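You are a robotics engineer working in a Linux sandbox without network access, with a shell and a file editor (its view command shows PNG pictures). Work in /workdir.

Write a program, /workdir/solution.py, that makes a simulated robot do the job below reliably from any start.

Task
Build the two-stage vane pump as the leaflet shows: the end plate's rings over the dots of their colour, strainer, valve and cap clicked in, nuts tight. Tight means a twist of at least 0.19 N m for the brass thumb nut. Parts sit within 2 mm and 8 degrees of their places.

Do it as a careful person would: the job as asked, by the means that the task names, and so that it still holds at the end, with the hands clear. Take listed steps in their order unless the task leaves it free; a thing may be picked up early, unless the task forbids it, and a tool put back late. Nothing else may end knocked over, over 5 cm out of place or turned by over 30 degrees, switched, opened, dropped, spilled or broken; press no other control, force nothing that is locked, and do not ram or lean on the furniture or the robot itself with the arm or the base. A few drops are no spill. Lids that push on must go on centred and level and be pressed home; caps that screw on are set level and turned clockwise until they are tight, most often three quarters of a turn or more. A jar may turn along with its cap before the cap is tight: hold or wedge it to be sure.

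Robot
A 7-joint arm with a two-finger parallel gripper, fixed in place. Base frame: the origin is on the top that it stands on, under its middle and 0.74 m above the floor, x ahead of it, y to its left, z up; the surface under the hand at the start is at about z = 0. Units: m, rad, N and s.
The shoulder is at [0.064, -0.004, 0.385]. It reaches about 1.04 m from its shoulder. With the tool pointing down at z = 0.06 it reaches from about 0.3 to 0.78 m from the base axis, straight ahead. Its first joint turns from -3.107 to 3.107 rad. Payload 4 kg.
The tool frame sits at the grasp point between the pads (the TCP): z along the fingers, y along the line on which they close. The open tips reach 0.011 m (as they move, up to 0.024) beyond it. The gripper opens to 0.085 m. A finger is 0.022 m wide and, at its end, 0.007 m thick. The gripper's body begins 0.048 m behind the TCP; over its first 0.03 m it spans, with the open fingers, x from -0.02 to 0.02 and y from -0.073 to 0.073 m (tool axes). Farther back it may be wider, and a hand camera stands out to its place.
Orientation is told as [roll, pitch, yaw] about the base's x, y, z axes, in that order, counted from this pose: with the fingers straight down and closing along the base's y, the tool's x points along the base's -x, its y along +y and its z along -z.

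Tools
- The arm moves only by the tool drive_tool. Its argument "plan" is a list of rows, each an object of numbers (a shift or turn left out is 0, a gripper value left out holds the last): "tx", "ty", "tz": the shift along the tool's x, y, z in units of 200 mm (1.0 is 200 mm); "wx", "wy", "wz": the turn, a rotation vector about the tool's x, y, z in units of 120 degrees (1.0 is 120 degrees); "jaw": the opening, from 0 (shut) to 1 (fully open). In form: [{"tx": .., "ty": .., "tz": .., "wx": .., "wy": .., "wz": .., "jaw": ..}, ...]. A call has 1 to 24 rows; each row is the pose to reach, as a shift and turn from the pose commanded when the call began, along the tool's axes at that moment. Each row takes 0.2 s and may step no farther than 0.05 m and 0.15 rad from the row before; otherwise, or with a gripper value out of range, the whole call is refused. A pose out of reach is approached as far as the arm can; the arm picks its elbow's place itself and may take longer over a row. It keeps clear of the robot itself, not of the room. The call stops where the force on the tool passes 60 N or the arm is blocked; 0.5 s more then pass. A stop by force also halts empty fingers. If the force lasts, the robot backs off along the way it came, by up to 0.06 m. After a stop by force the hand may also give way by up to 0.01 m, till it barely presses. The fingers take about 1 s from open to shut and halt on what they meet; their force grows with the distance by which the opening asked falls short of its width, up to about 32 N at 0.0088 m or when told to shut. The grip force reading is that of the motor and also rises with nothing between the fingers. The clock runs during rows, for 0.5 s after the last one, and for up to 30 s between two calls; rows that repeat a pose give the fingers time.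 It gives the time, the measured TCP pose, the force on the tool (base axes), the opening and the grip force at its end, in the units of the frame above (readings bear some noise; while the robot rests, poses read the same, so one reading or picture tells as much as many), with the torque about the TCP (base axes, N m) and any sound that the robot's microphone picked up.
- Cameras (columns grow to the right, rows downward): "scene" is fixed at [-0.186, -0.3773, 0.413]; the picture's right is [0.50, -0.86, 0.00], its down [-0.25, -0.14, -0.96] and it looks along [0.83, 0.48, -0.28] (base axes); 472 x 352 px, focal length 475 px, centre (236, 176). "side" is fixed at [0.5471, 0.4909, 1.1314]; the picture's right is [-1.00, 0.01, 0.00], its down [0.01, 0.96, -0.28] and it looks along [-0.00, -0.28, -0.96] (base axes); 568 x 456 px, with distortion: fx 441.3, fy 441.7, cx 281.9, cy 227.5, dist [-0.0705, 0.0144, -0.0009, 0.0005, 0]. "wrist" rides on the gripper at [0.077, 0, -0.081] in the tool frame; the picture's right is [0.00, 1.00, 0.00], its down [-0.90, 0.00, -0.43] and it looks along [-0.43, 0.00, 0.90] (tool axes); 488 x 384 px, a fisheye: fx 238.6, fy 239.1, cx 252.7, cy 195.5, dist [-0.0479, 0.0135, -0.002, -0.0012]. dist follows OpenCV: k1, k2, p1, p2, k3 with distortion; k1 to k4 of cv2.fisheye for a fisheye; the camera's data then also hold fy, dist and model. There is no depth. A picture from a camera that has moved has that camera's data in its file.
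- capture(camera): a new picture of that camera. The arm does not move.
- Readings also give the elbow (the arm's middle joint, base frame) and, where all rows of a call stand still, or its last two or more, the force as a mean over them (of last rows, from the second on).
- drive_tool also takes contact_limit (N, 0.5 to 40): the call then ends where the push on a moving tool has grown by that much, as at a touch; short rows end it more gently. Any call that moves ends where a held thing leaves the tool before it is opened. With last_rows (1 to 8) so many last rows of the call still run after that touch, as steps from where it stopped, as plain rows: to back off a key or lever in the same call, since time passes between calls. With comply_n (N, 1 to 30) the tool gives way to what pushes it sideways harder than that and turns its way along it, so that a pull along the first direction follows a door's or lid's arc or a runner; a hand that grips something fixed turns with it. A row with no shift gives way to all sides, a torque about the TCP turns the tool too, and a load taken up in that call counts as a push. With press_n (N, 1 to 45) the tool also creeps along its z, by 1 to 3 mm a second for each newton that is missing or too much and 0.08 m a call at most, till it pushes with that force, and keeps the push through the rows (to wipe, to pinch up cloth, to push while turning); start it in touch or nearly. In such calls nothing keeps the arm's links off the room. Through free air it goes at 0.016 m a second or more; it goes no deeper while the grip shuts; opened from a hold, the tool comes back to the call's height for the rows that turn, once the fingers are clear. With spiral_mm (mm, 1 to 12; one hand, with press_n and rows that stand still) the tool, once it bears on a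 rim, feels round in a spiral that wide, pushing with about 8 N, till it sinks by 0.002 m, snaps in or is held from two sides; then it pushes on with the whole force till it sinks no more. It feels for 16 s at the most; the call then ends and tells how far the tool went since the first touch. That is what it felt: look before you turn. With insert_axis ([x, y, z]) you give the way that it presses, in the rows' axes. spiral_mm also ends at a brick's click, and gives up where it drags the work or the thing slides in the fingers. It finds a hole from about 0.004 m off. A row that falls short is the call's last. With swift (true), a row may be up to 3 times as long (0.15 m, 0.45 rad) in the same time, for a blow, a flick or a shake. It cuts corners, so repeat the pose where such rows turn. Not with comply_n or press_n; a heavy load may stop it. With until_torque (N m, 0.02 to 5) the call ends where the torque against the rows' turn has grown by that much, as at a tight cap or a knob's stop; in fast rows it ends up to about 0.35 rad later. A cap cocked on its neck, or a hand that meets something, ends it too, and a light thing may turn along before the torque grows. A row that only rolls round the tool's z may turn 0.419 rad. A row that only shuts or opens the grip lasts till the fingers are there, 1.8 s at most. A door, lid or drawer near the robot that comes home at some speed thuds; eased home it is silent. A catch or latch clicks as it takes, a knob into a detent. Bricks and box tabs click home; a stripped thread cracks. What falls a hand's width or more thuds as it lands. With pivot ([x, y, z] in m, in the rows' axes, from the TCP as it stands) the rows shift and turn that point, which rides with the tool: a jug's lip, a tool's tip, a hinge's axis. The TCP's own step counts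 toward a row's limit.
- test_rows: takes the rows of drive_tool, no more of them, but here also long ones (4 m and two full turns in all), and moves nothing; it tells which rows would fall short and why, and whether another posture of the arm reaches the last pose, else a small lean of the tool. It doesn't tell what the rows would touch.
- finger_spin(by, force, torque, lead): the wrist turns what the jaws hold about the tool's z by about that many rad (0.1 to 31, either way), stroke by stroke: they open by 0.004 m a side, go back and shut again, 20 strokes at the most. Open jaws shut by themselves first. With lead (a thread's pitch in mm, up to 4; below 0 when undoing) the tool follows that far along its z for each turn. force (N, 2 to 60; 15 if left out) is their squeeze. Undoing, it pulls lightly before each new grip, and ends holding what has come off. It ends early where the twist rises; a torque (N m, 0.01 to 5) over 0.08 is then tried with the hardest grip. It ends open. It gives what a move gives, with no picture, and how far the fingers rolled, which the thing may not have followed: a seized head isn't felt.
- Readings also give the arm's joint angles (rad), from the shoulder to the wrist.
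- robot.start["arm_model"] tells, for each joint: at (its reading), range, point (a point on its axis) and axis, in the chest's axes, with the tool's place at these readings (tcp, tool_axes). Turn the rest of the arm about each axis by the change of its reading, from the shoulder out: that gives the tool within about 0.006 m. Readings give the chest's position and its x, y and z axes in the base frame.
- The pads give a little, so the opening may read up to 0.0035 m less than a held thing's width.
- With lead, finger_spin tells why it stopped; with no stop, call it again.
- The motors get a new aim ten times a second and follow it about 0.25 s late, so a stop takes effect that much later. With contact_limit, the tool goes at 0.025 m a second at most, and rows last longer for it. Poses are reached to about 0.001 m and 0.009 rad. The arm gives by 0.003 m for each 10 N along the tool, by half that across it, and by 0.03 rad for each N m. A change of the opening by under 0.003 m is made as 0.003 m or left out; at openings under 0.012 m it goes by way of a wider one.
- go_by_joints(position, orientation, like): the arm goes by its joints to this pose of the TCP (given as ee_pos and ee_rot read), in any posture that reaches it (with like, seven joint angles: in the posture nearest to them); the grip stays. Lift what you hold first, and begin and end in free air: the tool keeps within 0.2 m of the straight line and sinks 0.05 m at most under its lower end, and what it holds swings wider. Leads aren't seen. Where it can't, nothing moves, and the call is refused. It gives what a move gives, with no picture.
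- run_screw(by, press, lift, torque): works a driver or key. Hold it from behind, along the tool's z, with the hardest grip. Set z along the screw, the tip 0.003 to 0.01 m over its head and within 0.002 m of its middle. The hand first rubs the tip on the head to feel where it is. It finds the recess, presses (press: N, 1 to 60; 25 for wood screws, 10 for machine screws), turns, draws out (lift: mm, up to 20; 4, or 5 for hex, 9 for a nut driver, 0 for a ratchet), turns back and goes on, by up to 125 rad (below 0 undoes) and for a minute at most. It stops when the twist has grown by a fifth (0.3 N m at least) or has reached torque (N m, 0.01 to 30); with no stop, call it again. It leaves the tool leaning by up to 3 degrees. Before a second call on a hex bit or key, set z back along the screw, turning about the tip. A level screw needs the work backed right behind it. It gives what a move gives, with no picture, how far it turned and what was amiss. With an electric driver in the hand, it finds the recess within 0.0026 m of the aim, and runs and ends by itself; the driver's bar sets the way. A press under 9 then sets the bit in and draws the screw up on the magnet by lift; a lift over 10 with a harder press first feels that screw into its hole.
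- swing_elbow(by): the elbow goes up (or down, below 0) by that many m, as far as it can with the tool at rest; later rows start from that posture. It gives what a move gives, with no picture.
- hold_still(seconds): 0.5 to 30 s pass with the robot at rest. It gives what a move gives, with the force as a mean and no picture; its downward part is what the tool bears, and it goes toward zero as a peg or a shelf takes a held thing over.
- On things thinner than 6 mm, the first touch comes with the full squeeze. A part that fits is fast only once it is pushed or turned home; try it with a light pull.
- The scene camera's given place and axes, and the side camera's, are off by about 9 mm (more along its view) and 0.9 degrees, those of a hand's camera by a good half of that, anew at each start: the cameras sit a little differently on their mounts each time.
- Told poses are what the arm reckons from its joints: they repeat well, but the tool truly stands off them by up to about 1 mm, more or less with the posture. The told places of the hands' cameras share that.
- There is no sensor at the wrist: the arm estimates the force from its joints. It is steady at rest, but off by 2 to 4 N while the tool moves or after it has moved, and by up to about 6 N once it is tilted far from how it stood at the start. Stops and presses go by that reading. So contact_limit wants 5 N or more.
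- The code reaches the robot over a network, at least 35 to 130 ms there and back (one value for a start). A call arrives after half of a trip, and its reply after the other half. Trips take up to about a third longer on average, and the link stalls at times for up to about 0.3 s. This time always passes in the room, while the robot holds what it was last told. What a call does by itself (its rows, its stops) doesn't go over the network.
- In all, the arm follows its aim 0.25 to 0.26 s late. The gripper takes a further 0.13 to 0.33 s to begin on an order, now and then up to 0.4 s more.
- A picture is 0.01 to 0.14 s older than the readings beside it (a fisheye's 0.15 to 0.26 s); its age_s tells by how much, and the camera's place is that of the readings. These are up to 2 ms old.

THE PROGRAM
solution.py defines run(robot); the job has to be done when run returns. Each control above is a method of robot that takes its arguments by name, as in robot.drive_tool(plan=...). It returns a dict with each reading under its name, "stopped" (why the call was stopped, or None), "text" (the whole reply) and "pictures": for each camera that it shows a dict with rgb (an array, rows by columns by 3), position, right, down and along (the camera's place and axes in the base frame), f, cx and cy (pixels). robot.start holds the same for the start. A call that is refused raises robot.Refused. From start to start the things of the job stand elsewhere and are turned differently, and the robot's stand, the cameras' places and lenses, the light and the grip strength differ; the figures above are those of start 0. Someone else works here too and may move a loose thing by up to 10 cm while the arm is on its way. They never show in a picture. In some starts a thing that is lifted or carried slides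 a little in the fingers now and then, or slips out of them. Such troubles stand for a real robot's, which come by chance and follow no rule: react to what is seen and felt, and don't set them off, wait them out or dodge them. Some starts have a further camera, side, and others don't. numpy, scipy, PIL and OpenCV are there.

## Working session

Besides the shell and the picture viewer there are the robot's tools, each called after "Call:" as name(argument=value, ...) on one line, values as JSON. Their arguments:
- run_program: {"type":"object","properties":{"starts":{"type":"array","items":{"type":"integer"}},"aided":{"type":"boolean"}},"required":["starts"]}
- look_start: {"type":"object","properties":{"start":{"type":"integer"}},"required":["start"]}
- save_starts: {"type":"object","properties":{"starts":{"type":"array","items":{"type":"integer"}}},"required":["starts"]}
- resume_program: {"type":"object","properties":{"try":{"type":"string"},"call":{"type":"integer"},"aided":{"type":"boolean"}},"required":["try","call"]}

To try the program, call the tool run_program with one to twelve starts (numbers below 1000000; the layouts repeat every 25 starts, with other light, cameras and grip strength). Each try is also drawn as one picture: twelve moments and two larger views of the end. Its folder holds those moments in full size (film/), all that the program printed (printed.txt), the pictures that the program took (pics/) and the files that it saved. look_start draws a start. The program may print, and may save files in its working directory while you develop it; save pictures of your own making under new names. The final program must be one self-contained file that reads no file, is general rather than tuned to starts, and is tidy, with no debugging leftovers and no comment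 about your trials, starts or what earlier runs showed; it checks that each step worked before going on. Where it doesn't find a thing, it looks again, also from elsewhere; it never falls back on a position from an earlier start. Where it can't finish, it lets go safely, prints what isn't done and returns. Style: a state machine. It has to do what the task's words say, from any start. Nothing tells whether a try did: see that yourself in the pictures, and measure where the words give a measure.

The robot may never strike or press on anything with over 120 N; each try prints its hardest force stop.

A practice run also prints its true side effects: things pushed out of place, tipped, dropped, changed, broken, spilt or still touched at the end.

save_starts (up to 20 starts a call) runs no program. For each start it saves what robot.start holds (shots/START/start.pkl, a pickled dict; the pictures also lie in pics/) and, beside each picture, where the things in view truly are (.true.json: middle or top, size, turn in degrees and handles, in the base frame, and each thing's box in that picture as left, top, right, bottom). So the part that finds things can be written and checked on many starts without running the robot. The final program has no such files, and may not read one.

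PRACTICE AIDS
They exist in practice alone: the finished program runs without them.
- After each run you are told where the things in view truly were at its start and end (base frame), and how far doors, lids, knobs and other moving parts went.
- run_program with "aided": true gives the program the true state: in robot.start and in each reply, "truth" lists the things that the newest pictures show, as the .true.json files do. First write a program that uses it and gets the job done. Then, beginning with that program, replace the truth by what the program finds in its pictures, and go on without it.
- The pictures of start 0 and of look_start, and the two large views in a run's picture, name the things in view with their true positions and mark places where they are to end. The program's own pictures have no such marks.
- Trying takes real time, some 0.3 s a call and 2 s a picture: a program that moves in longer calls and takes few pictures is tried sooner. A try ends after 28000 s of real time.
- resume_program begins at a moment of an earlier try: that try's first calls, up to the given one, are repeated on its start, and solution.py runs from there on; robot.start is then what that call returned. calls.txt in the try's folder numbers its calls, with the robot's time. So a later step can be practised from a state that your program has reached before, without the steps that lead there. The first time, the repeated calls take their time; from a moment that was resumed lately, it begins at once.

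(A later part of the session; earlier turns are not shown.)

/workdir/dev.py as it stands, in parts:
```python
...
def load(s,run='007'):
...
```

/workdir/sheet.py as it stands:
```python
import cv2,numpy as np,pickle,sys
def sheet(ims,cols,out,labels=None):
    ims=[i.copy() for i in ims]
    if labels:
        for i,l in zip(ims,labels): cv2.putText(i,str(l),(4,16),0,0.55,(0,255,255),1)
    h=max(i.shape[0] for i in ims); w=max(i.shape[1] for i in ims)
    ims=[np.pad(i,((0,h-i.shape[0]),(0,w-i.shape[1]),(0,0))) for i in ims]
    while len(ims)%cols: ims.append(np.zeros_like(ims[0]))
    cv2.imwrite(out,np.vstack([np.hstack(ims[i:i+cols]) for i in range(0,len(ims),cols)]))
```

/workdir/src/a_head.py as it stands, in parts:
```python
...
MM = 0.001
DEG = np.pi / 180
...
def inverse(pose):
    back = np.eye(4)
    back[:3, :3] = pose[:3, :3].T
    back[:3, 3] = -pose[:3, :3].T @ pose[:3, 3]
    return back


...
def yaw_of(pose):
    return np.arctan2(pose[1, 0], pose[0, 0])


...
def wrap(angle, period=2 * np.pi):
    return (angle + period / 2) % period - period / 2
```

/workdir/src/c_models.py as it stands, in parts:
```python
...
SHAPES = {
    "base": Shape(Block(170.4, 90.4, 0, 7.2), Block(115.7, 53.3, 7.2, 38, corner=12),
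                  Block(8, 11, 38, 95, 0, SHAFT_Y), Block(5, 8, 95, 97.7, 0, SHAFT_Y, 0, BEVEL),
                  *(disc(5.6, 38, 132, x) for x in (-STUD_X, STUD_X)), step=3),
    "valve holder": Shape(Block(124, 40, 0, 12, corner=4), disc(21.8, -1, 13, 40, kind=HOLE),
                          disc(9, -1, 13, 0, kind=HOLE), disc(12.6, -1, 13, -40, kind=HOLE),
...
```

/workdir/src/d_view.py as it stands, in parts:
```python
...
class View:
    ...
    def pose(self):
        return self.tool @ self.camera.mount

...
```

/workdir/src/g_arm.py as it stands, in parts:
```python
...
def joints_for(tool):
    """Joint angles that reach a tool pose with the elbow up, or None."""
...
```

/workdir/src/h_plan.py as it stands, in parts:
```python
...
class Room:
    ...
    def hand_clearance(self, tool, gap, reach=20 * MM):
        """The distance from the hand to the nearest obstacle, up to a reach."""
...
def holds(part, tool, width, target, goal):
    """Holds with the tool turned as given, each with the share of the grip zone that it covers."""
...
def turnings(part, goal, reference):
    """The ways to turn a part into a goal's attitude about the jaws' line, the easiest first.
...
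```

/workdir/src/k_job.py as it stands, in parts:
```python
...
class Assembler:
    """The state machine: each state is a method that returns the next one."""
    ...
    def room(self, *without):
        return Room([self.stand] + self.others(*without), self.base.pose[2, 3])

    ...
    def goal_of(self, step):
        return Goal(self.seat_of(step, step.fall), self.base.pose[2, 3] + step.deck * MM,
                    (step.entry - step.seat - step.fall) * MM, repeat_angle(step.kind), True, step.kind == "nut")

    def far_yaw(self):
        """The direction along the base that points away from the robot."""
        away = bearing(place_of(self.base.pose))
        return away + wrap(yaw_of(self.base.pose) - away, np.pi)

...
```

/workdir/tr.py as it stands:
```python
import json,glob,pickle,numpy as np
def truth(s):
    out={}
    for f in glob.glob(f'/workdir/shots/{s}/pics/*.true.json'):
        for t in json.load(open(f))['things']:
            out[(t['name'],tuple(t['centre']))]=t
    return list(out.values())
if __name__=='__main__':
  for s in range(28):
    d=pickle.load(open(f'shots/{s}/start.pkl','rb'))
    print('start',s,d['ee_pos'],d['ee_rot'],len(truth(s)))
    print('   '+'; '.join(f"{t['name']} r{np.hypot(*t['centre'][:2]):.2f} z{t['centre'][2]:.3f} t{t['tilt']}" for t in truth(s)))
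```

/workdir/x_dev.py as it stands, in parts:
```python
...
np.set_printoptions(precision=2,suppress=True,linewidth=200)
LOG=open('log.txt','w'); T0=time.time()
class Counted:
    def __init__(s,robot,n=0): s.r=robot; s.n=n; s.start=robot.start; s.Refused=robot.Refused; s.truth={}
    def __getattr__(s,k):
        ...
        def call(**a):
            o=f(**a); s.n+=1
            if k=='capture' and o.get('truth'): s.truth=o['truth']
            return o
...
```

```bash
cd /workdir && sed -e 's/stopped in row [0-9]*: the force on the tool changed by as much as was asked; the commanded pose now lies on the row.s line, as far along as the tool got/TOUCH/g' runs/013_start19/log.txt | cut -c1-420 | tail -n +14
```

```text
check [278 419s real 25 cpu 1] cap
   [281 422s] seat cap sup 0.59 n 154 [-1.02  0.64  1.48] [ 0.    0.   -0.01]
choose [281 422s real 27 cpu 1] valve
approach [281 422s real 28 cpu 1] valve
   [281 422s] plan valve hold [15.   -0.   23.93] up [-1.  0.  0.] False 0.0349
   [281 422s] route 2
   [286 434s] hover valve sup 0.73 n 135 [-0.    0.41  0.32] [ 0.51  0.   -0.  ]
grasp [286 434s real 33 cpu 1] valve
   [289 438s] gripped 0.016 28.2 [14.88 -0.58 24.  ] [-0.9  0.1  0.7]
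bring [291 440s real 36 cpu 1] valve
   [291 440s] route 1
   [294 447s] hand valve sup 0.62 n 90 [ 0.43 -0.04  0.3 ] [-0.01 -0.23 -0.  ]
set_down [294 447s real 41 cpu 2] valve
choose [298 452s real 43 cpu 2] valve
approach [298 452s real 43 cpu 2] valve
   [298 452s] plan valve hold [15.    0.   24.43] up [-1.  0.  0.] False 0.0349
   [298 452s] route 1
   [302 455s] hover valve sup 0.76 n 135 [-0.   -0.46 -0.14] [-0.87  0.    0.  ]
grasp [302 455s real 45 cpu 2] valve
   [305 460s] gripped 0.016 28.0 [14.53 -0.37 24.45] [-0.1 -0.9 -0.1]
bring [307 462s real 48 cpu 2] valve
   [307 462s] route 1
   [310 464s] hand valve sup 0.61 n 90 [ 0.59  0.03 -0.01] [ 0.01  0.43 -0.  ]
set_down [310 464s real 50 cpu 2] valve
choose [314 468s real 52 cpu 2] valve
approach [314 468s real 52 cpu 3] valve
   [314 468s] plan valve hold [15.   -0.   24.43] up [-1.  0.  0.] False 0.0349
   [314 468s] route 1
   [318 472s] hover valve sup 0.79 n 135 [-0.   -1.14  0.09] [-0.15 -0.    0.  ]
grasp [318 472s real 54 cpu 3] valve
   [321 476s] gripped 0.016 28.7 [14.75  0.03 24.54] [-1.3 -0.9 -0.4]
bring [323 479s real 57 cpu 3] valve
   [323 479s] route 1
   [326 481s] hand valve sup 0.59 n 90 [ 0.54  0.01 -0.08] [-0.    0.19  0.  ]
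set_down [326 481s real 59 cpu 3] valve
choose [330 485s real 61 cpu 3] valve
approach [330 485s real 62 cpu 4] valve
   [330 485s] plan valve hold [15.   -0.   24.43] up [-1.  0.  0.] False 0.0349
   [330 485s] route 1
   [334 488s] hover valve sup 0.77 n 135 [-0.   -1.28  0.28] [-0.87 -0.    0.  ]
grasp [334 488s real 64 cpu 4] valve
   [337 493s] gripped 0.016 29.0 [15.15 -0.16 24.11] [-1.  -0.2  1.3]
bring [339 495s real 67 cpu 4] valve
   [339 495s] route 1
   [342 497s] hand valve sup 0.67 n 90 [ 0.85 -0.01 -0.16] [ 0.01  0.47 -0.  ]
set_down [342 497s real 69 cpu 4] valve
choose [346 502s real 72 cpu 4] valve
approach [346 502s real 72 cpu 4] valve
   [346 502s] plan valve hold [15.   -0.   24.43] up [-1.  0.  0.] False 0.0349
   [346 502s] route 1
   [350 505s] hover valve sup 0.80 n 135 [-0.  -1.5  0.3] [-0.3 -0.   0. ]
grasp [350 505s real 74 cpu 4] valve
   [353 510s] gripped 0.016 28.8 [15.21 -0.06 24.66] [-2.2 -0.9  0.1]
bring [355 512s real 77 cpu 4] valve
   [355 512s] route 1
   [358 514s] hand valve sup 0.60 n 90 [ 0.79 -0.01  0.06] [-0.    0.63  0.  ]
set_down [358 514s real 79 cpu 4] valve
choose [362 518s real 81 cpu 4] valve
approach [362 518s real 81 cpu 5] valve
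   [362 518s] plan valve hold [15.    0.   24.43] up [-1.  0.  0.] False 0.0349
   [362 518s] route 1
   [366 522s] hover valve sup 0.78 n 135 [-0.   -0.66  0.24] [-0.65  0.    0.  ]
grasp [366 522s real 83 cpu 5] valve
   [369 527s] gripped 0.016 28.6 [14.71 -0.07 24.07] [ 0.4 -0.3 -0.5]
bring [371 529s real 86 cpu 5] valve
   [371 529s] route 1
   [374 531s] hand valve sup 0.65 n 90 [ 0.8   0.01 -0.19] [ 0.    0.14 -0.  ]
set_down [374 531s real 88 cpu 5] valve
choose [378 535s real 90 cpu 5] valve
approach [378 535s real 91 cpu 6] valve
   [378 535s] plan valve hold [15.   -0.   24.43] up [-1.  0.  0.] False 0.0349
   [378 535s] route 1
   [382 539s] hover valve sup 0.76 n 135 [-0.   -0.69  0.25] [-1.15  0.    0.  ]
grasp [382 539s real 93 cpu 6] valve
   [385 543s] gripped 0.016 28.6 [14.74  0.06 24.31] [-1.3 -0.3 -0.5]
bring [387 546s real 96 cpu 6] valve
   [387 546s] route 1
   [390 548s] hand valve sup 0.55 n 90 [ 0.67  0.02 -0.01] [ 0.01  0.55 -0.  ]
set_down [390 548s real 98 cpu 6] valve
choose [394 552s real 100 cpu 6] valve
approach [394 552s real 101 cpu 6] valve
   [394 552s] plan valve hold [15.    0.   24.43] up [-1.  0.  0.] False 0.0349
   [394 552s] route 1
   [398 555s] hover valve sup 0.78 n 135 [-0.   -1.22  0.25] [ 0.2  0.  -0. ]
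grasp [398 555s real 103 cpu 6] valve
   [401 560s] gripped 0.016 28.1 [14.94 -0.28 23.94] [-1.4  0.2  1.1]
bring [403 562s real 106 cpu 6] valve
   [403 562s] route 1
   [406 564s] hand valve sup 0.65 n 90 [ 0.69 -0.01 -0.09] [ 0.    0.17 -0.  ]
set_down [406 564s real 108 cpu 6] valve
choose [410 569s real 111 cpu 6] valve
approach [410 569s real 111 cpu 7] valve
   [410 569s] plan valve hold [15.   -0.   24.43] up [-1.  0.  0.] False 0.0349
   [410 569s] route 1
   [414 572s] hover valve sup 0.74 n 135 [-0.   -1.02 -0.14] [ 0.11 -0.   -0.  ]
grasp [414 572s real 113 cpu 7] valve
   [417 577s] gripped 0.016 28.6 [15.11 -0.12 24.04] [-1.4 -1.5  0.5]
bring [419 579s real 116 cpu 7] valve
   [419 579s] route 1
   [422 581s] hand valve sup 0.57 n 90 [ 0.8  -0.03 -0.01] [-0.   -0.06 -0.  ]
set_down [422 581s real 118 cpu 7] valve
choose [426 586s real 121 cpu 7] valve
approach [426 586s real 121 cpu 8] valve
   [426 586s] plan valve hold [15.    0.   24.43] up [-1.  0.  0.] False 0.0349
   [426 586s] route 1
   [430 589s] hover valve sup 0.78 n 135 [-0.   -1.04  0.5 ] [-0.63  0.    0.  ]
grasp [430 589s real 123 cpu 8] valve
   [433 593s] gripped 0.016 29.2 [15.14 -0.25 24.08] [-1.3 -0.8  0.4]
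bring [435 596s real 126 cpu 8] valve
   [435 596s] route 1
   [438 598s] hand valve sup 0.67 n 90 [ 0.92 -0.04  0.02] [-0.    0.34  0.  ]
set_down [438 598s real 128 cpu 8] valve
choose [442 602s real 130 cpu 8] valve
approach [442 602s real 131 cpu 9] valve
   [442 602s] plan valve hold [15.   -0.   24.43] up [-1.  0.  0.] False 0.0349
   [442 602s] route 1
   [446 606s] hover valve sup 0.73 n 135 [-0.   -1.32 -0.  ] [ 0.07  0.   -0.  ]
grasp [446 606s real 132 cpu 9] valve
   [449 610s] gripped 0.016 28.9 [14.89 -0.14 24.01] [-1.  -1.6  1. ]
bring [451 613s real 135 cpu 9] valve
   [451 613s] route 1
   [454 615s] hand valve sup 0.63 n 90 [ 0.84  0.02 -0.24] [ 0.01  0.04 -0.  ]
set_down [454 615s real 137 cpu 9] valve
choose [458 620s real 139 cpu 9] valve
approach [458 620s real 140 cpu 9] valve
   [458 620s] plan valve hold [15.    0.   24.43] up [-1.  0.  0.] False 0.0349
   [458 620s] route 1
   [462 624s] hover valve sup 0.77 n 135 [-0.   -0.93 -0.21] [ 0.27  0.   -0.  ]
grasp [462 624s real 142 cpu 9] valve
   [468 631s] gripped 0.016 28.7 [14.18  0.52 24.58] [-0.7  0.2  1.2]
bring [470 633s real 146 cpu 9] valve
   [470 633s] route 1
   [473 635s] hand valve sup 0.69 n 90 [ 0.84  0.03 -0.25] [ 0.01  0.01 -0.  ]
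set_down [473 635s real 147 cpu 9] valve
choose [477 640s real 150 cpu 9] valve
approach [477 640s real 150 cpu 10] valve
   [477 640s] plan valve hold [15.    0.   24.43] up [-1.  0.  0.] False 0.0349
   [477 640s] route 1
   [481 643s] hover valve sup 0.76 n 135 [-0.   -0.69 -0.79] [ 0.23  0.   -0.  ]
grasp [481 643s real 152 cpu 10] valve
   [485 648s] gripped 0.016 29.1 [14.45  0.16 23.75] [-1.6 -0.3  1. ]
bring [487 651s real 157 cpu 10] valve
   [487 651s] route 1
   [490 652s] hand valve sup 0.69 n 90 [ 0.74 -0.   -0.18] [-0.   -0.66 -0.  ]
set_down [490 652s real 159 cpu 10] valve
choose [494 657s real 161 cpu 10] valve
approach [494 657s real 162 cpu 11] valve
   [494 657s] plan valve hold [15.    0.   24.43] up [-1.  0.  0.] False 0.0349
   [494 657s] route 1
   [498 662s] hover valve sup 0.79 n 135 [-0.   -1.06  0.35] [ 0.27  0.   -0.  ]
grasp [498 662s real 164 cpu 11] valve
   [501 666s] gripped 0.016 28.6 [15.31  0.34 24.31] [-1.2 -0.5  1.2]
bring [503 669s real 167 cpu 11] valve
   [503 669s] route 1
   [506 671s] hand valve sup 0.66 n 90 [ 0.75 -0.01  0.03] [ 0.01  0.59 -0.  ]
set_down [506 671s real 168 cpu 11] valve
choose [510 675s real 171 cpu 11] valve
approach [510 675s real 171 cpu 11] valve
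   [510 675s] plan valve hold [15.    0.   24.43] up [-1.  0.  0.] False 0.0349
   [510 675s] route 1
   [514 678s] hover valve sup 0.74 n 135 [-0.   -1.44  0.16] [ 0.04  0.   -0.  ]
grasp [514 678s real 173 cpu 11] valve
   [517 683s] gripped 0.016 28.5 [14.97 -0.   23.91] [-0.7  0.1  1.5]
bring [519 685s real 176 cpu 11] valve
   [519 685s] route 1
   [522 687s] hand valve sup 0.58 n 90 [ 0.86 -0.03  0.1 ] [ 0.    0.14 -0.  ]
set_down [522 687s real 178 cpu 12] valve
choose [526 691s real 180 cpu 12] valve
approach [526 691s real 180 cpu 12] valve
   [526 691s] plan valve hold [15.    0.   24.43] up [-1.  0.  0.] False 0.0349
   [526 691s] route 1
   [530 695s] hover valve sup 0.75 n 135 [-0.   -1.01 -0.17] [-0.44  0.    0.  ]
grasp [530 695s real 182 cpu 12] valve
   [533 700s] gripped 0.016 28.7 [15.21 -0.03 24.53] [-1.9 -0.2  1.1]
bring [535 702s real 185 cpu 12] valve
   [535 702s] route 1
   [538 704s] hand valve sup 0.64 n 90 [ 0.73 -0.01  0.09] [ 0.    0.29 -0.  ]
set_down [538 704s real 187 cpu 12] valve
choose [542 708s real 189 cpu 12] valve
approach [542 708s real 189 cpu 13] valve
   [542 708s] plan valve hold [15.    0.   24.43] up [-1.  0.  0.] False 0.0349
   [542 708s] route 1
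   [546 712s] hover valve sup 0.75 n 135 [-0.   -1.34  0.96] [-0.47 -0.    0.  ]
grasp [546 712s real 191 cpu 13] valve
   [550 717s] gripped 0.016 28.2 [14.57  0.25 24.38] [-2.  -0.8 -0.9]
bring [552 719s real 195 cpu 13] valve
   [552 719s] route 1
   [555 721s] hand valve sup 0.57 n 90 [ 0.9   0.03 -0.22] [ 0.01  0.12 -0.  ]
set_down [555 721s real 196 cpu 13] valve
choose [559 726s real 199 cpu 13] valve
approach [559 726s real 199 cpu 14] valve
   [559 726s] plan valve hold [15.    0.   24.43] up [-1.  0.  0.] False 0.0349
   [559 726s] route 1
   [563 729s] hover valve sup 0.76 n 135 [-0.   -0.65 -0.21] [-0.14 -0.    0.  ]
grasp [563 729s real 201 cpu 14] valve
   [568 735s] gripped 0.016 29.0 [15.22  0.58 24.61] [-1.6 -0.2  1.1]
bring [570 738s real 204 cpu 14] valve
   [570 738s] route 1
   [573 740s] hand valve sup 0.68 n 90 [0.48 0.   0.15] [ 0.   -0.01 -0.  ]
set_down [573 740s real 206 cpu 14] valve
choose [578 745s real 208 cpu 14] valve
approach [578 745s real 209 cpu 14] valve
   [578 745s] plan valve hold [15.    0.   24.43] up [-1.  0.  0.] False 0.0349
   [578 745s] route 1
   [582 748s] hover valve sup 0.76 n 135 [-0.   -0.8  -0.24] [ 0.18  0.   -0.  ]
grasp [582 748s real 210 cpu 14] valve
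   [585 753s] gripped 0.016 29.3 [14.74 -0.42 24.24] [-1.2  0.1  1.6]
bring [587 755s real 213 cpu 14] valve
   [587 755s] route 1
   [590 757s] hand valve sup 0.63 n 90 [ 0.59  0.01 -0.02] [ 0.01 -0.07  0.  ]
set_down [590 757s real 215 cpu 14] valve
choose [594 762s real 217 cpu 14] valve
approach [594 762s real 218 cpu 15] valve
   [594 762s] plan valve hold [15.    0.   24.43] up [-1.  0.  0.] False 0.0349
   [594 762s] route 1
   [598 765s] hover valve sup 0.80 n 135 [-0.   -0.83  0.09] [-0.25  0.    0.  ]
grasp [598 765s real 220 cpu 15] valve
   [604 772s] gripped 0.016 29.1 [15.2  -0.59 24.56] [-1.2 -1.2  1.2]
bring [606 774s real 224 cpu 15] valve
   [606 774s] route 1
   [609 776s] hand valve sup 0.65 n 90 [ 0.77  0.01 -0.05] [ 0.01  0.5  -0.  ]
set_down [609 776s real 226 cpu 15] valve
choose [613 781s real 228 cpu 15] valve
approach [613 781s real 228 cpu 16] valve
   [613 781s] plan valve hold [15.    0.   24.43] up [-1.  0.  0.] False 0.0349
   [613 781s] route 1
   [617 784s] hover valve sup 0.76 n 135 [-0.   -0.63 -0.22] [ 0.1 -0.  -0. ]
grasp [617 784s real 230 cpu 16] valve
   [620 789s] gripped 0.016 29.1 [14.84 -0.38 24.78] [-2.3 -0.3  0.6]
bring [622 791s real 233 cpu 16] valve
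   [622 791s] route 1
   [625 793s] hand valve sup 0.59 n 90 [ 0.66  0.01 -0.01] [ 0.01  0.32 -0.  ]
set_down [625 793s real 235 cpu 16] valve
choose [629 797s real 237 cpu 16] valve
approach [629 797s real 238 cpu 16] valve
   [629 797s] plan valve hold [15.    0.   24.43] up [-1.  0.  0.] False 0.0349
   [629 797s] route 1
   [633 801s] hover valve sup 0.77 n 135 [-0.    0.26  0.41] [-0.65 -0.    0.  ]
grasp [633 801s real 239 cpu 16] valve
   [636 805s] gripped 0.016 28.3 [14.99 -0.53 24.71] [-1.5 -0.6 -0.1]
bring [638 808s real 242 cpu 16] valve
   [638 808s] route 1
   [641 810s] hand valve sup 0.67 n 90 [ 0.72 -0.03 -0.1 ] [-0.    0.67  0.  ]
set_down [641 810s real 244 cpu 16] valve
choose [645 814s real 246 cpu 16] valve
approach [645 814s real 246 cpu 17] valve
   [645 814s] plan valve hold [15.    0.   24.43] up [-1.  0.  0.] False 0.0349
   [645 814s] route 1
   [649 818s] hover valve sup 0.76 n 135 [-0.   -0.49  0.62] [-0.83 -0.    0.  ]
grasp [649 818s real 248 cpu 17] valve
   [652 822s] gripped 0.016 28.9 [15.03 -0.76 24.36] [-1.9 -0.2  1.4]
bring [654 824s real 251 cpu 17] valve
   [654 824s] route 1
   [657 826s] hand valve sup 0.59 n 90 [ 0.68  0.03 -0.11] [ 0.01  0.29 -0.  ]
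set_down [657 826s real 253 cpu 17] valve
choose [661 831s real 255 cpu 17] valve
approach [661 831s real 255 cpu 18] valve
   [661 831s] plan valve hold [15.    0.   24.43] up [-1.  0.  0.] False 0.0349
   [661 831s] route 1
   [665 834s] hover valve sup 0.72 n 135 [-0.   -0.38  0.57] [-1.14  0.    0.  ]
grasp [665 834s real 257 cpu 18] valve
   [668 839s] gripped 0.016 28.5 [15.47 -0.12 25.26] [-1.   0.4  2.3]
bring [670 841s real 259 cpu 18] valve
   [670 841s] route 1
   [673 843s] hand valve sup 0.65 n 90 [ 0.77  0.   -0.23] [ 0.02  0.56 -0.  ]
set_down [673 843s real 261 cpu 18] valve
choose [677 848s real 264 cpu 18] valve
approach [677 848s real 264 cpu 18] valve
   [677 848s] plan valve hold [15.    0.   24.43] up [-1.  0.  0.] False 0.0349
   [677 848s] route 1
   [681 852s] hover valve sup 0.77 n 135 [-0.    0.33  0.16] [ 0.2  0.  -0. ]
grasp [681 852s real 266 cpu 19] valve
   [684 856s] gripped 0.016 28.9 [15.42 -0.14 24.66] [-0.4 -1.2  0.5]
bring [686 858s real 270 cpu 19] valve
   [686 858s] route 1
   [689 860s] hand valve sup 0.59 n 90 [ 0.55  0.03 -0.03] [ 0.01  0.05 -0.  ]
set_down [689 860s real 271 cpu 19] valve
choose [693 864s real 273 cpu 19] valve
approach [693 864s real 274 cpu 19] valve
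   [693 864s] plan valve hold [15.    0.   24.43] up [-1.  0.  0.] False 0.0349
   [693 864s] route 1
   [697 868s] hover valve sup 0.75 n 135 [-0.   -0.15  0.85] [-0.89  0.    0.  ]
grasp [697 868s real 276 cpu 19] valve
   [702 874s] gripped 0.016 28.5 [15.19 -0.2  23.61] [-1.  -1.4  0.5]
bring [704 876s real 280 cpu 19] valve
   [704 876s] route 1
   [707 878s] hand valve sup 0.65 n 90 [0.6  0.02 0.07] [ 0.02  0.28 -0.  ]
set_down [707 878s real 282 cpu 19] valve
choose [711 882s real 284 cpu 19] valve
approach [711 882s real 284 cpu 20] valve
   [711 882s] plan valve hold [15.    0.   24.43] up [-1.  0.  0.] False 0.0349
   [711 882s] route 1
   [715 886s] hover valve sup 0.76 n 135 [-0.   -0.23  0.59] [-0.85 -0.    0.  ]
grasp [715 886s real 286 cpu 20] valve
   [721 893s] gripped 0.016 28.5 [14.86  0.19 24.24] [-1.3 -0.3  0.8]
bring [723 895s real 290 cpu 20] valve
   [723 895s] route 1
   [726 897s] hand valve sup 0.60 n 90 [ 1.14 -0.02 -0.22] [ 0.   0.7 -0. ]
set_down [726 897s real 292 cpu 20] valve
< truncated lines 300-3136 >
...-0.17] [ 0.01  0.3  -0.  ]
set_down [5015 5299s real 2659 cpu 210] valve
choose [5019 5303s real 2662 cpu 210] valve
approach [5019 5303s real 2662 cpu 211] valve
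   [5019 5303s] plan valve hold [15.    0.   24.43] up [-1.  0.  0.] False 0.0349
   [5019 5303s] route 1
   [5023 5307s] hover valve sup 0.75 n 135 [-0.   -0.81  0.48] [-0.54  0.    0.  ]
grasp [5023 5307s real 2664 cpu 211] valve
   [5026 5311s] gripped 0.016 28.6 [15.19 -0.19 23.98] [-1.5  0.7 -0.6]
bring [5028 5314s real 2667 cpu 211] valve
   [5028 5314s] route 1
   [5031 5316s] hand valve sup 0.69 n 90 [ 0.74  0.01 -0.08] [ 0.01  0.07 -0.  ]
set_down [5031 5316s real 2669 cpu 211] valve
choose [5035 5320s real 2671 cpu 211] valve
approach [5035 5320s real 2672 cpu 212] valve
   [5035 5320s] plan valve hold [15.    0.   24.43] up [-1.  0.  0.] False 0.0349
   [5035 5320s] route 1
   [5039 5324s] hover valve sup 0.76 n 135 [-0.   -0.31  0.67] [-0.01  0.    0.  ]
grasp [5039 5324s real 2674 cpu 212] valve
   [5042 5328s] gripped 0.016 29.4 [15.31 -0.36 23.5 ] [-1.8 -0.7  0.1]
bring [5044 5330s real 2677 cpu 212] valve
   [5044 5330s] route 1
   [5047 5332s] hand valve sup 0.62 n 90 [ 0.85 -0.02 -0.31] [-0.   0.3  0. ]
set_down [5047 5332s real 2678 cpu 212] valve
choose [5051 5337s real 2680 cpu 212] valve
approach [5051 5337s real 2681 cpu 212] valve
   [5051 5337s] plan valve hold [15.    0.   24.43] up [-1.  0.  0.] False 0.0349
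   [5051 5337s] route 1
   [5055 5341s] hover valve sup 0.79 n 135 [-0.   -0.68  0.02] [ 0.15  0.   -0.  ]
grasp [5055 5341s real 2683 cpu 213] valve
   [5058 5345s] gripped 0.016 28.5 [15.41 -0.3  23.98] [-2.2 -0.5 -1.2]
bring [5060 5348s real 2685 cpu 213] valve
   [5060 5348s] route 1
   [5063 5349s] hand valve sup 0.66 n 90 [ 0.68  0.01 -0.13] [ 0.01  0.34 -0.  ]
set_down [5063 5349s real 2687 cpu 213] valve
choose [5067 5354s real 2689 cpu 213] valve
approach [5067 5354s real 2690 cpu 213] valve
   [5067 5354s] plan valve hold [15.    0.   24.43] up [-1.  0.  0.] False 0.0349
   [5067 5354s] route 1
   [5071 5357s] hover valve sup 0.72 n 135 [-0.   -0.71  0.99] [-0.91 -0.    0.  ]
grasp [5071 5357s real 2691 cpu 213] valve
   [5075 5362s] gripped 0.016 28.6 [15.16  0.07 24.54] [-1.  -1.4 -1.2]
bring [5077 5365s real 2694 cpu 213] valve
   [5077 5365s] route 1
   [5080 5367s] hand valve sup 0.61 n 90 [ 0.7   0.02 -0.11] [ 0.01  0.35 -0.  ]
set_down [5080 5367s real 2696 cpu 213] valve
choose [5084 5371s real 2698 cpu 213] valve
approach [5084 5371s real 2698 cpu 214] valve
   [5084 5371s] plan valve hold [15.    0.   24.43] up [-1.  0.  0.] False 0.0349
   [5084 5371s] route 1
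   [5088 5375s] hover valve sup 0.74 n 135 [-0.   -0.82  0.57] [-0.21 -0.    0.  ]
grasp [5088 5375s real 2700 cpu 214] valve
   [5091 5379s] gripped 0.016 29.0 [15.25  0.31 24.44] [-1.1 -0.3 -0.8]
bring [5093 5381s real 2703 cpu 214] valve
   [5093 5381s] route 1
   [5096 5383s] hand valve sup 0.64 n 90 [ 0.74 -0.03 -0.16] [-0.    0.25  0.  ]
set_down [5096 5383s real 2705 cpu 214] valve
choose [5101 5388s real 2707 cpu 214] valve
approach [5101 5388s real 2708 cpu 215] valve
   [5101 5388s] plan valve hold [15.    0.   24.43] up [-1.  0.  0.] False 0.0349
   [5101 5388s] route 1
   [5105 5392s] hover valve sup 0.73 n 135 [-0.   -1.48  0.34] [-0.63 -0.    0.  ]
grasp [5105 5392s real 2709 cpu 215] valve
   [5109 5397s] gripped 0.016 28.7 [15.41  0.23 24.28] [-1.8 -1.6 -1.3]
bring [5111 5399s real 2712 cpu 215] valve
   [5111 5399s] route 1
   [5114 5401s] hand valve sup 0.63 n 90 [ 0.75 -0.02  0.07] [ 0.    0.52 -0.  ]
set_down [5114 5401s real 2714 cpu 215] valve
choose [5118 5406s real 2716 cpu 215] valve
approach [5118 5406s real 2716 cpu 216] valve
   [5118 5406s] plan valve hold [15.    0.   24.43] up [-1.  0.  0.] False 0.0349
   [5118 5406s] route 1
   [5122 5409s] hover valve sup 0.79 n 135 [-0.   -1.94  0.54] [-0.02  0.    0.  ]
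grasp [5122 5409s real 2718 cpu 216] valve
   [5126 5414s] gripped 0.016 28.6 [14.74  0.15 24.24] [-1.4  0.6 -0.8]
bring [5128 5417s real 2721 cpu 216] valve
   [5128 5417s] route 1
   [5131 5419s] hand valve sup 0.70 n 90 [ 0.82 -0.04 -0.21] [-0.01 -0.11 -0.  ]
set_down [5131 5419s real 2722 cpu 216] valve
choose [5135 5423s real 2726 cpu 216] valve
approach [5135 5423s real 2727 cpu 216] valve
   [5135 5423s] plan valve hold [15.    0.   24.43] up [-1.  0.  0.] False 0.0349
   [5135 5423s] route 1
   [5139 5427s] hover valve sup 0.78 n 135 [-0.   -1.14 -0.78] [-0.51 -0.    0.  ]
grasp [5139 5427s real 2728 cpu 216] valve
   [5142 5431s] gripped 0.016 28.8 [14.06 -0.11 24.22] [-2.  -0.8 -1.3]
bring [5144 5433s real 2731 cpu 216] valve
   [5144 5433s] route 1
   [5147 5435s] hand valve sup 0.55 n 90 [ 0.72 -0.07  0.13] [-0.01  0.44  0.  ]
set_down [5147 5435s real 2732 cpu 216] valve
choose [5152 5440s real 2735 cpu 216] valve
approach [5152 5440s real 2735 cpu 217] valve
   [5152 5440s] plan valve hold [15.    0.   24.43] up [-1.  0.  0.] False 0.0349
   [5152 5440s] route 1
   [5156 5444s] hover valve sup 0.76 n 135 [-0.   -1.03 -0.11] [-1.08 -0.    0.  ]
grasp [5156 5444s real 2737 cpu 217] valve
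   [5160 5449s] gripped 0.016 29.2 [15.51  0.06 24.06] [-0.6  0.3 -0.1]
bring [5162 5451s real 2740 cpu 217] valve
   [5162 5451s] route 1
   [5165 5453s] hand valve sup 0.66 n 90 [ 0.6   0.   -0.05] [ 0.01  0.36 -0.  ]
set_down [5165 5453s real 2741 cpu 217] valve
choose [5169 5458s real 2744 cpu 217] valve
approach [5169 5458s real 2744 cpu 218] valve
   [5169 5458s] plan valve hold [15.    0.   24.43] up [-1.  0.  0.] False 0.0349
   [5169 5458s] route 1
   [5173 5462s] hover valve sup 0.73 n 135 [-0.   -0.51  0.65] [-0.48 -0.    0.  ]
grasp [5173 5462s real 2746 cpu 218] valve
   [5177 5467s] gripped 0.016 28.4 [15.29 -0.12 24.16] [-1.2  0.7  0. ]
bring [5179 5469s real 2749 cpu 218] valve
   [5179 5469s] route 1
   [5182 5471s] hand valve sup 0.60 n 90 [ 0.88 -0.02 -0.06] [-0.    0.64  0.  ]
set_down [5182 5471s real 2751 cpu 218] valve
choose [5186 5476s real 2753 cpu 218] valve
approach [5186 5476s real 2754 cpu 219] valve
   [5186 5476s] plan valve hold [15.    0.   24.43] up [-1.  0.  0.] False 0.0349
   [5186 5476s] route 1
   [5190 5479s] hover valve sup 0.78 n 135 [-0.   -0.94  0.29] [ 0.51  0.   -0.  ]
grasp [5190 5479s real 2755 cpu 219] valve
   [5193 5484s] gripped 0.016 28.6 [15.36  0.   24.15] [-0.8  0.2 -1.1]
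bring [5195 5486s real 2758 cpu 219] valve
   [5195 5486s] route 1
   [5198 5488s] hand valve sup 0.69 n 90 [ 0.83 -0.    0.05] [ 0.01  0.73 -0.  ]
set_down [5198 5488s real 2759 cpu 219] valve
choose [5202 5492s real 2761 cpu 219] valve
approach [5202 5492s real 2762 cpu 219] valve
   [5202 5492s] plan valve hold [15.    0.   24.43] up [-1.  0.  0.] False 0.0349
   [5202 5492s] route 1
   [5206 5496s] hover valve sup 0.75 n 135 [-0.   -0.98  0.17] [ 0.29  0.   -0.  ]
grasp [5206 5496s real 2763 cpu 219] valve
   [5209 5500s] gripped 0.016 28.7 [15.24 -0.12 23.66] [-2.5  0.7 -0.6]
bring [5211 5503s real 2766 cpu 219] valve
   [5211 5503s] route 1
   [5214 5505s] hand valve sup 0.71 n 90 [ 0.6   0.01 -0.08] [ 0.01  0.22 -0.  ]
set_down [5214 5505s real 2768 cpu 220] valve
choose [5218 5509s real 2769 cpu 220] valve
approach [5218 5509s real 2770 cpu 220] valve
   [5218 5509s] plan valve hold [15.    0.   24.43] up [-1.  0.  0.] False 0.0349
   [5218 5509s] route 1
   [5222 5513s] hover valve sup 0.75 n 135 [-0.   -0.61  0.66] [-0.93 -0.    0.  ]
grasp [5222 5513s real 2772 cpu 220] valve
   [5225 5517s] gripped 0.016 29.1 [15.45 -0.22 23.95] [-1.2  0.4 -0.2]
bring [5227 5519s real 2774 cpu 220] valve
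   [5227 5519s] route 1
   [5230 5521s] hand valve sup 0.66 n 90 [ 0.7   0.02 -0.08] [ 0.02  0.52 -0.  ]
set_down [5230 5521s real 2776 cpu 220] valve
choose [5234 5526s real 2777 cpu 220] valve
approach [5234 5526s real 2778 cpu 221] valve
   [5234 5526s] plan valve hold [15.    0.   24.43] up [-1.  0.  0.] False 0.0349
   [5234 5526s] route 1
   [5238 5529s] hover valve sup 0.74 n 135 [-0.   -0.78  0.58] [-0.42 -0.    0.  ]
grasp [5238 5529s real 2780 cpu 221] valve
   [5242 5535s] gripped 0.016 29.0 [14.37 -0.34 24.21] [-1.  -0.1 -0.3]
bring [5244 5537s real 2782 cpu 221] valve
   [5244 5537s] route 1
   [5247 5539s] hand valve sup 0.54 n 90 [ 0.91 -0.01 -0.06] [ 0.    0.86 -0.  ]
set_down [5247 5539s real 2784 cpu 221] valve
choose [5251 5544s real 2786 cpu 221] valve
approach [5251 5544s real 2786 cpu 222] valve
   [5251 5544s] plan valve hold [15.    0.   24.43] up [-1.  0.  0.] False 0.0349
   [5251 5544s] route 1
   [5255 5547s] hover valve sup 0.75 n 135 [-0.   -1.28 -0.23] [-0.72 -0.    0.  ]
grasp [5255 5547s real 2788 cpu 222] valve
   [5258 5551s] gripped 0.016 28.8 [15.13 -0.05 24.41] [-1.3  0.2 -1.5]
bring [5260 5554s real 2790 cpu 222] valve
   [5260 5554s] route 1
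   [5263 5556s] hand valve sup 0.66 n 90 [ 0.87 -0.05  0.07] [-0.02  0.54  0.  ]
set_down [5263 5556s real 2792 cpu 222] valve
choose [5269 5561s real 2794 cpu 222] valve
approach [5269 5561s real 2795 cpu 222] valve
   [5269 5561s] plan valve hold [15.    0.   24.43] up [-1.  0.  0.] False 0.0349
   [5269 5561s] route 1
   [5273 5565s] hover valve sup 0.77 n 135 [-0.   -0.11  0.08] [-1.21 -0.    0.  ]
grasp [5273 5565s real 2797 cpu 222] valve
   [5276 5569s] gripped 0.016 28.8 [14.88 -0.26 25.05] [-1.2  1.1  0.9]
bring [5278 5572s real 2799 cpu 222] valve
   [5278 5572s] route 1
   [5281 5574s] hand valve sup 0.55 n 90 [ 0.81 -0.02 -0.31] [-0.01  0.49  0.  ]
set_down [5281 5574s real 2801 cpu 222] valve
choose [5285 5578s real 2802 cpu 223] valve
approach [5285 5578s real 2803 cpu 223] valve
   [5285 5578s] plan valve hold [15.    0.   24.43] up [-1.  0.  0.] False 0.0349
   [5285 5578s] route 1
   [5289 5581s] hover valve sup 0.80 n 135 [-0.   -0.23  0.47] [-0.56 -0.    0.  ]
grasp [5289 5581s real 2805 cpu 223] valve
   [5292 5586s] gripped 0.016 28.7 [15.55 -0.69 23.81] [-1.9  0.6 -0.6]
bring [5294 5588s real 2807 cpu 223] valve
   [5294 5588s] route 1
   [5297 5590s] hand valve sup 0.67 n 90 [0.65 0.01 0.06] [ 0.   0.3 -0. ]
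set_down [5297 5590s real 2809 cpu 223] valve
choose [5302 5595s real 2811 cpu 223] valve
approach [5302 5595s real 2812 cpu 224] valve
   [5302 5595s] plan valve hold [15.    0.   24.43] up [-1.  0.  0.] False 0.0349
   [5302 5595s] route 1
   [5306 5598s] hover valve sup 0.76 n 135 [-0.   -0.56  0.15] [-0.07 -0.    0.  ]
grasp [5306 5598s real 2814 cpu 224] valve
   [5309 5603s] gripped 0.016 28.9 [15.09  0.01 24.43] [-1.6  0.2 -0.8]
bring [5311 5605s real 2816 cpu 224] valve
   [5311 5605s] route 1
   [5314 5607s] hand valve sup 0.61 n 90 [ 0.58  0.05 -0.08] [ 0.01  0.22 -0.  ]
set_down [5314 5607s real 2818 cpu 224] valve
choose [5318 5611s real 2820 cpu 224] valve
approach [5318 5611s real 2821 cpu 225] valve
   [5318 5611s] plan valve hold [15.    0.   24.43] up [-1.  0.  0.] False 0.0349
   [5318 5611s] route 1
   [5322 5615s] hover valve sup 0.76 n 135 [-0.   -0.78  0.34] [ 0.07  0.   -0.  ]
grasp [5322 5615s real 2822 cpu 225] valve
   [5325 5619s] gripped 0.0156 28.6 [14.82 -0.07 24.98] [-2.3  0.3 -0.3]
bring [5327 5621s real 2825 cpu 225] valve
   [5327 5621s] route 1
   [5330 5623s] hand valve sup 0.64 n 90 [ 0.85 -0.01 -0.16] [ 0.    0.59 -0.  ]
set_down [5330 5623s real 2827 cpu 225] valve
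choose [5334 5627s real 2828 cpu 225] valve
approach [5334 5627s real 2829 cpu 225] valve
   [5334 5627s] plan valve hold [15.    0.   24.43] up [-1.  0.  0.] False 0.0349
   [5334 5627s] route 1
   [5338 5631s] hover valve sup 0.76 n 135 [-0.   -1.12  0.19] [-0.02  0.    0.  ]
grasp [5338 5631s real 2831 cpu 225] valve
   [5341 5635s] gripped 0.016 28.8 [15.32 -0.02 24.29] [-2.2 -0.4  0.1]
bring [5343 5638s real 2833 cpu 225] valve
   [5343 5638s] route 1
   [5346 5640s] hand valve sup 0.60 n 90 [ 0.75 -0.03  0.04] [-0.01  0.91  0.  ]
set_down [5346 5640s real 2835 cpu 226] valve
choose [5350 5644s real 2837 cpu 226] valve
approach [5350 5644s real 2837 cpu 226] valve
   [5350 5644s] plan valve hold [15.    0.   24.43] up [-1.  0.  0.] False 0.0349
   [5350 5644s] route 1
   [5354 5647s] hover valve sup 0.78 n 135 [-0.   -0.69 -0.38] [-0.69 -0.    0.  ]
grasp [5354 5647s real 2839 cpu 226] valve
   [5358 5652s] gripped 0.016 28.8 [15.17  0.26 25.04] [-0.9  0.2 -1.3]
bring [5360 5655s real 2842 cpu 226] valve
   [5360 5655s] route 1
   [5363 5657s] hand valve sup 0.63 n 90 [ 0.73 -0.01 -0.15] [-0.    0.15  0.  ]
set_down [5363 5657s real 2843 cpu 226] valve
choose [5367 5661s real 2845 cpu 226] valve
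approach [5367 5661s real 2846 cpu 227] valve
   [5367 5661s] plan valve hold [15.    0.   24.43] up [-1.  0.  0.] False 0.0349
   [5367 5661s] route 1
   [5371 5665s] hover valve sup 0.75 n 135 [-0.   -0.58 -0.25] [ 0.05  0.   -0.  ]
grasp [5371 5665s real 2848 cpu 227] valve
   [5374 5669s] gripped 0.016 28.6 [14.68 -0.23 24.81] [-1.6  0.5  0.3]
bring [5376 5671s real 2851 cpu 227] valve
   [5376 5671s] route 1
   [5379 5673s] hand valve sup 0.59 n 90 [ 0.91  0.02 -0.29] [-0.   0.5  0. ]
set_down [5379 5673s real 2852 cpu 227] valve
choose [5383 5677s real 2855 cpu 227] valve
approach [5383 5677s real 2855 cpu 228] valve
   [5383 5677s] plan valve hold [15.    0.   24.43] up [-1.  0.  0.] False 0.0349
   [5383 5677s] route 1
   [5387 5681s] hover valve sup 0.35 n 135 [-0.    1.95 -0.28] [-8.32 -0.    0.  ]
survey [5387 5681s real 2857 cpu 228] valve
   [5387 5681s] route 1
   [5390 5685s] route 1
   [5393 5689s] strainer 0.7314104700054196 23
   [5393 5689s] valve 0.6699616908274681 20
   [5393 5689s] ['leaflet', 'tall vane', 'tall vane', 'spacer', 'spacer', 'strainer', 'valve', 'nut', 'nut', 'vane holder', 'plate rest', 'valve holder']
choose [5393 5689s real 2861 cpu 229] valve
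approach [5393 5689s real 2862 cpu 229] valve
   [5393 5689s] plan valve hold [15.   -0.   23.93] up [-1.  0.  0.] False 0.0349
   [5393 5689s] route 1
   [5397 5695s] hover valve sup 0.37 n 135 [-0.   -0.39 -0.84] [-0.99  0.    0.  ]
survey [5397 5695s real 2865 cpu 229] valve
   [5397 5695s] route 1
   [5400 5698s] route 1
   [5403 5703s] strainer 0.7254431198965952 23
   [5403 5703s] valve 0.6385425172732222 21
   [5403 5703s] ['leaflet', 'tall vane', 'tall vane', 'spacer', 'spacer', 'strainer', 'valve', 'nut', 'nut', 'vane holder', 'plate rest', 'valve holder']
choose [5403 5703s real 2869 cpu 230] valve
approach [5403 5703s real 2870 cpu 231] valve
   [5403 5703s] plan valve hold [15.    0.   23.93] up [-1.  0.  0.] False 0.0349
   [5403 5703s] route 1
   [5407 5709s] hover valve sup 0.42 n 137 [-0.    0.05 -1.82] [ 7.7  0.  -0. ]
grasp [5407 5709s real 2872 cpu 231] valve
   [5410 5713s] gripped 0.0194 28.0 [15.22  0.46 23.59] [-2.1  0.4  0.1]
bring [5412 5716s real 2875 cpu 231] valve
   [5412 5716s] route 1
Traceback (most recent call last):
  File "solution.py", line 1369, in run
    a.run(getattr(a,name))
    ~~~~~^^^^^^^^^^^^^^^^^
  File "solution.py", line 1114, in run
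    state = state()
  File "solution.py", line 1245, in bring
    raise Trouble("the part is gone")
<run_path>.Trouble: the part is gone
```

```bash
cd /workdir && kill -- -$(cat /tmp/bash_jobs.1000/5e84dd4c8b64/pid); rm -rf runs/013_start19/k runs/013_start19/pics; cp runs/013_start19/st/314.pkl /tmp/st314.pkl; rm -rf runs/013_start19/st
sed -i 's/o=f(\*\*a); s.n+=1/o=f(**a); s.n+=1\n            if s.n>s.limit: raise SystemError("call limit")/; s/s.truth={}$/s.truth={}; s.limit=n+MAXCALLS/; s/^LOG=open/MAXCALLS=900; LOG=open/' x_dev.py
cat >> dev.py <<'E'
def shape_named(k): return SHAPES[k]
class _U(pickle.Unpickler):
    def find_class(s,m,n): return globals()[n] if m=='<run_path>' else super().find_class(m,n)
def state(f):
    name,d=_U(open(f,'rb')).load(); a=Assembler.__new__(Assembler); a.__dict__.update(d); a.say=print; a.state=name; return a
np.set_printoptions(precision=2,suppress=True,linewidth=200)
E
cat > t16.py <<'E'
from dev import *
a=state('/tmp/st314.pkl'); p=a.part; goal=a.goal_of(a.steps[0]); room=a.room(p)
n=0
for tool,width,held,target in turnings(p,goal,a.far_yaw()):
    n+=1
    if n>14: break
    U=target@inverse(held.pose)@tool
    hs=holds(held,tool,width,target,goal)
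    print('lean %.0f %.0f yaw %.0f'%(np.arcsin(tool[2,0])/DEG,np.arcsin(U[2,0])/DEG,wrap(yaw_of(U)-a.far_yaw())/DEG),joints_for(U) is not None,len(hs),[(round(c,2),round(1e3*room.hand_clearance(target@inverse(h),width+8*MM),1),round(1e3*room.hand_clearance(held.pose@inverse(h),width+8*MM),1)) for c,h in hs[:4]])
E
timeout 100 python3 t16.py | cut -c1-250
```

```text
lean 45 -45 yaw 0 True 2 [(np.float64(0.2), np.float64(0.2), np.float64(-6.9)), (np.float64(0.2), np.float64(1.4), np.float64(-8.5))]
lean 38 -52 yaw 0 True 2 [(np.float64(0.23), np.float64(0.2), np.float64(2.6)), (np.float64(0.17), np.float64(1.5), np.float64(1.8))]
lean 52 -38 yaw 0 True 2 [(np.float64(0.27), np.float64(1.3), np.float64(-25.9)), (np.float64(0.23), np.float64(0.2), np.float64(-24.0))]
lean 30 -60 yaw 0 True 2 [(np.float64(0.37), np.float64(0.2), np.float64(2.1)), (np.float64(0.23), np.float64(1.4), np.float64(1.9))]
lean 45 -45 yaw 15 True 2 [(np.float64(0.2), np.float64(-3.0), np.float64(-6.9)), (np.float64(0.2), np.float64(-1.6), np.float64(-8.5))]
lean 45 -45 yaw -15 True 2 [(np.float64(0.2), np.float64(-3.1), np.float64(-6.9)), (np.float64(0.2), np.float64(-1.7), np.float64(-8.5))]
lean 45 -45 yaw -180 False 2 [(np.float64(0.2), np.float64(1.4), np.float64(-6.9)), (np.float64(0.2), np.float64(3.0), np.float64(-8.5))]
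lean 38 -52 yaw 15 True 2 [(np.float64(0.23), np.float64(-2.6), np.float64(2.6)), (np.float64(0.17), np.float64(-1.4), np.float64(1.8))]
lean 38 -52 yaw -15 True 2 [(np.float64(0.23), np.float64(-3.0), np.float64(2.6)), (np.float64(0.17), np.float64(-1.7), np.float64(1.8))]
lean 52 -38 yaw 15 True 2 [(np.float64(0.27), np.float64(-2.0), np.float64(-25.9)), (np.float64(0.23), np.float64(-3.0), np.float64(-24.0))]
lean 52 -38 yaw -15 True 2 [(np.float64(0.27), np.float64(-2.3), np.float64(-25.9)), (np.float64(0.23), np.float64(-3.1), np.float64(-24.0))]
lean 38 -52 yaw -180 False 2 [(np.float64(0.23), np.float64(2.4), np.float64(2.6)), (np.float64(0.17), np.float64(3.9), np.float64(1.8))]
lean 52 -38 yaw -180 False 2 [(np.float64(0.27), np.float64(2.3), np.float64(-25.9)), (np.float64(0.23), np.float64(2.5), np.float64(-24.0))]
lean 30 -60 yaw 15 True 2 [(np.float64(0.37), np.float64(-2.8), np.float64(2.1)), (np.float64(0.23), np.float64(-1.5), np.float64(1.9))]
```

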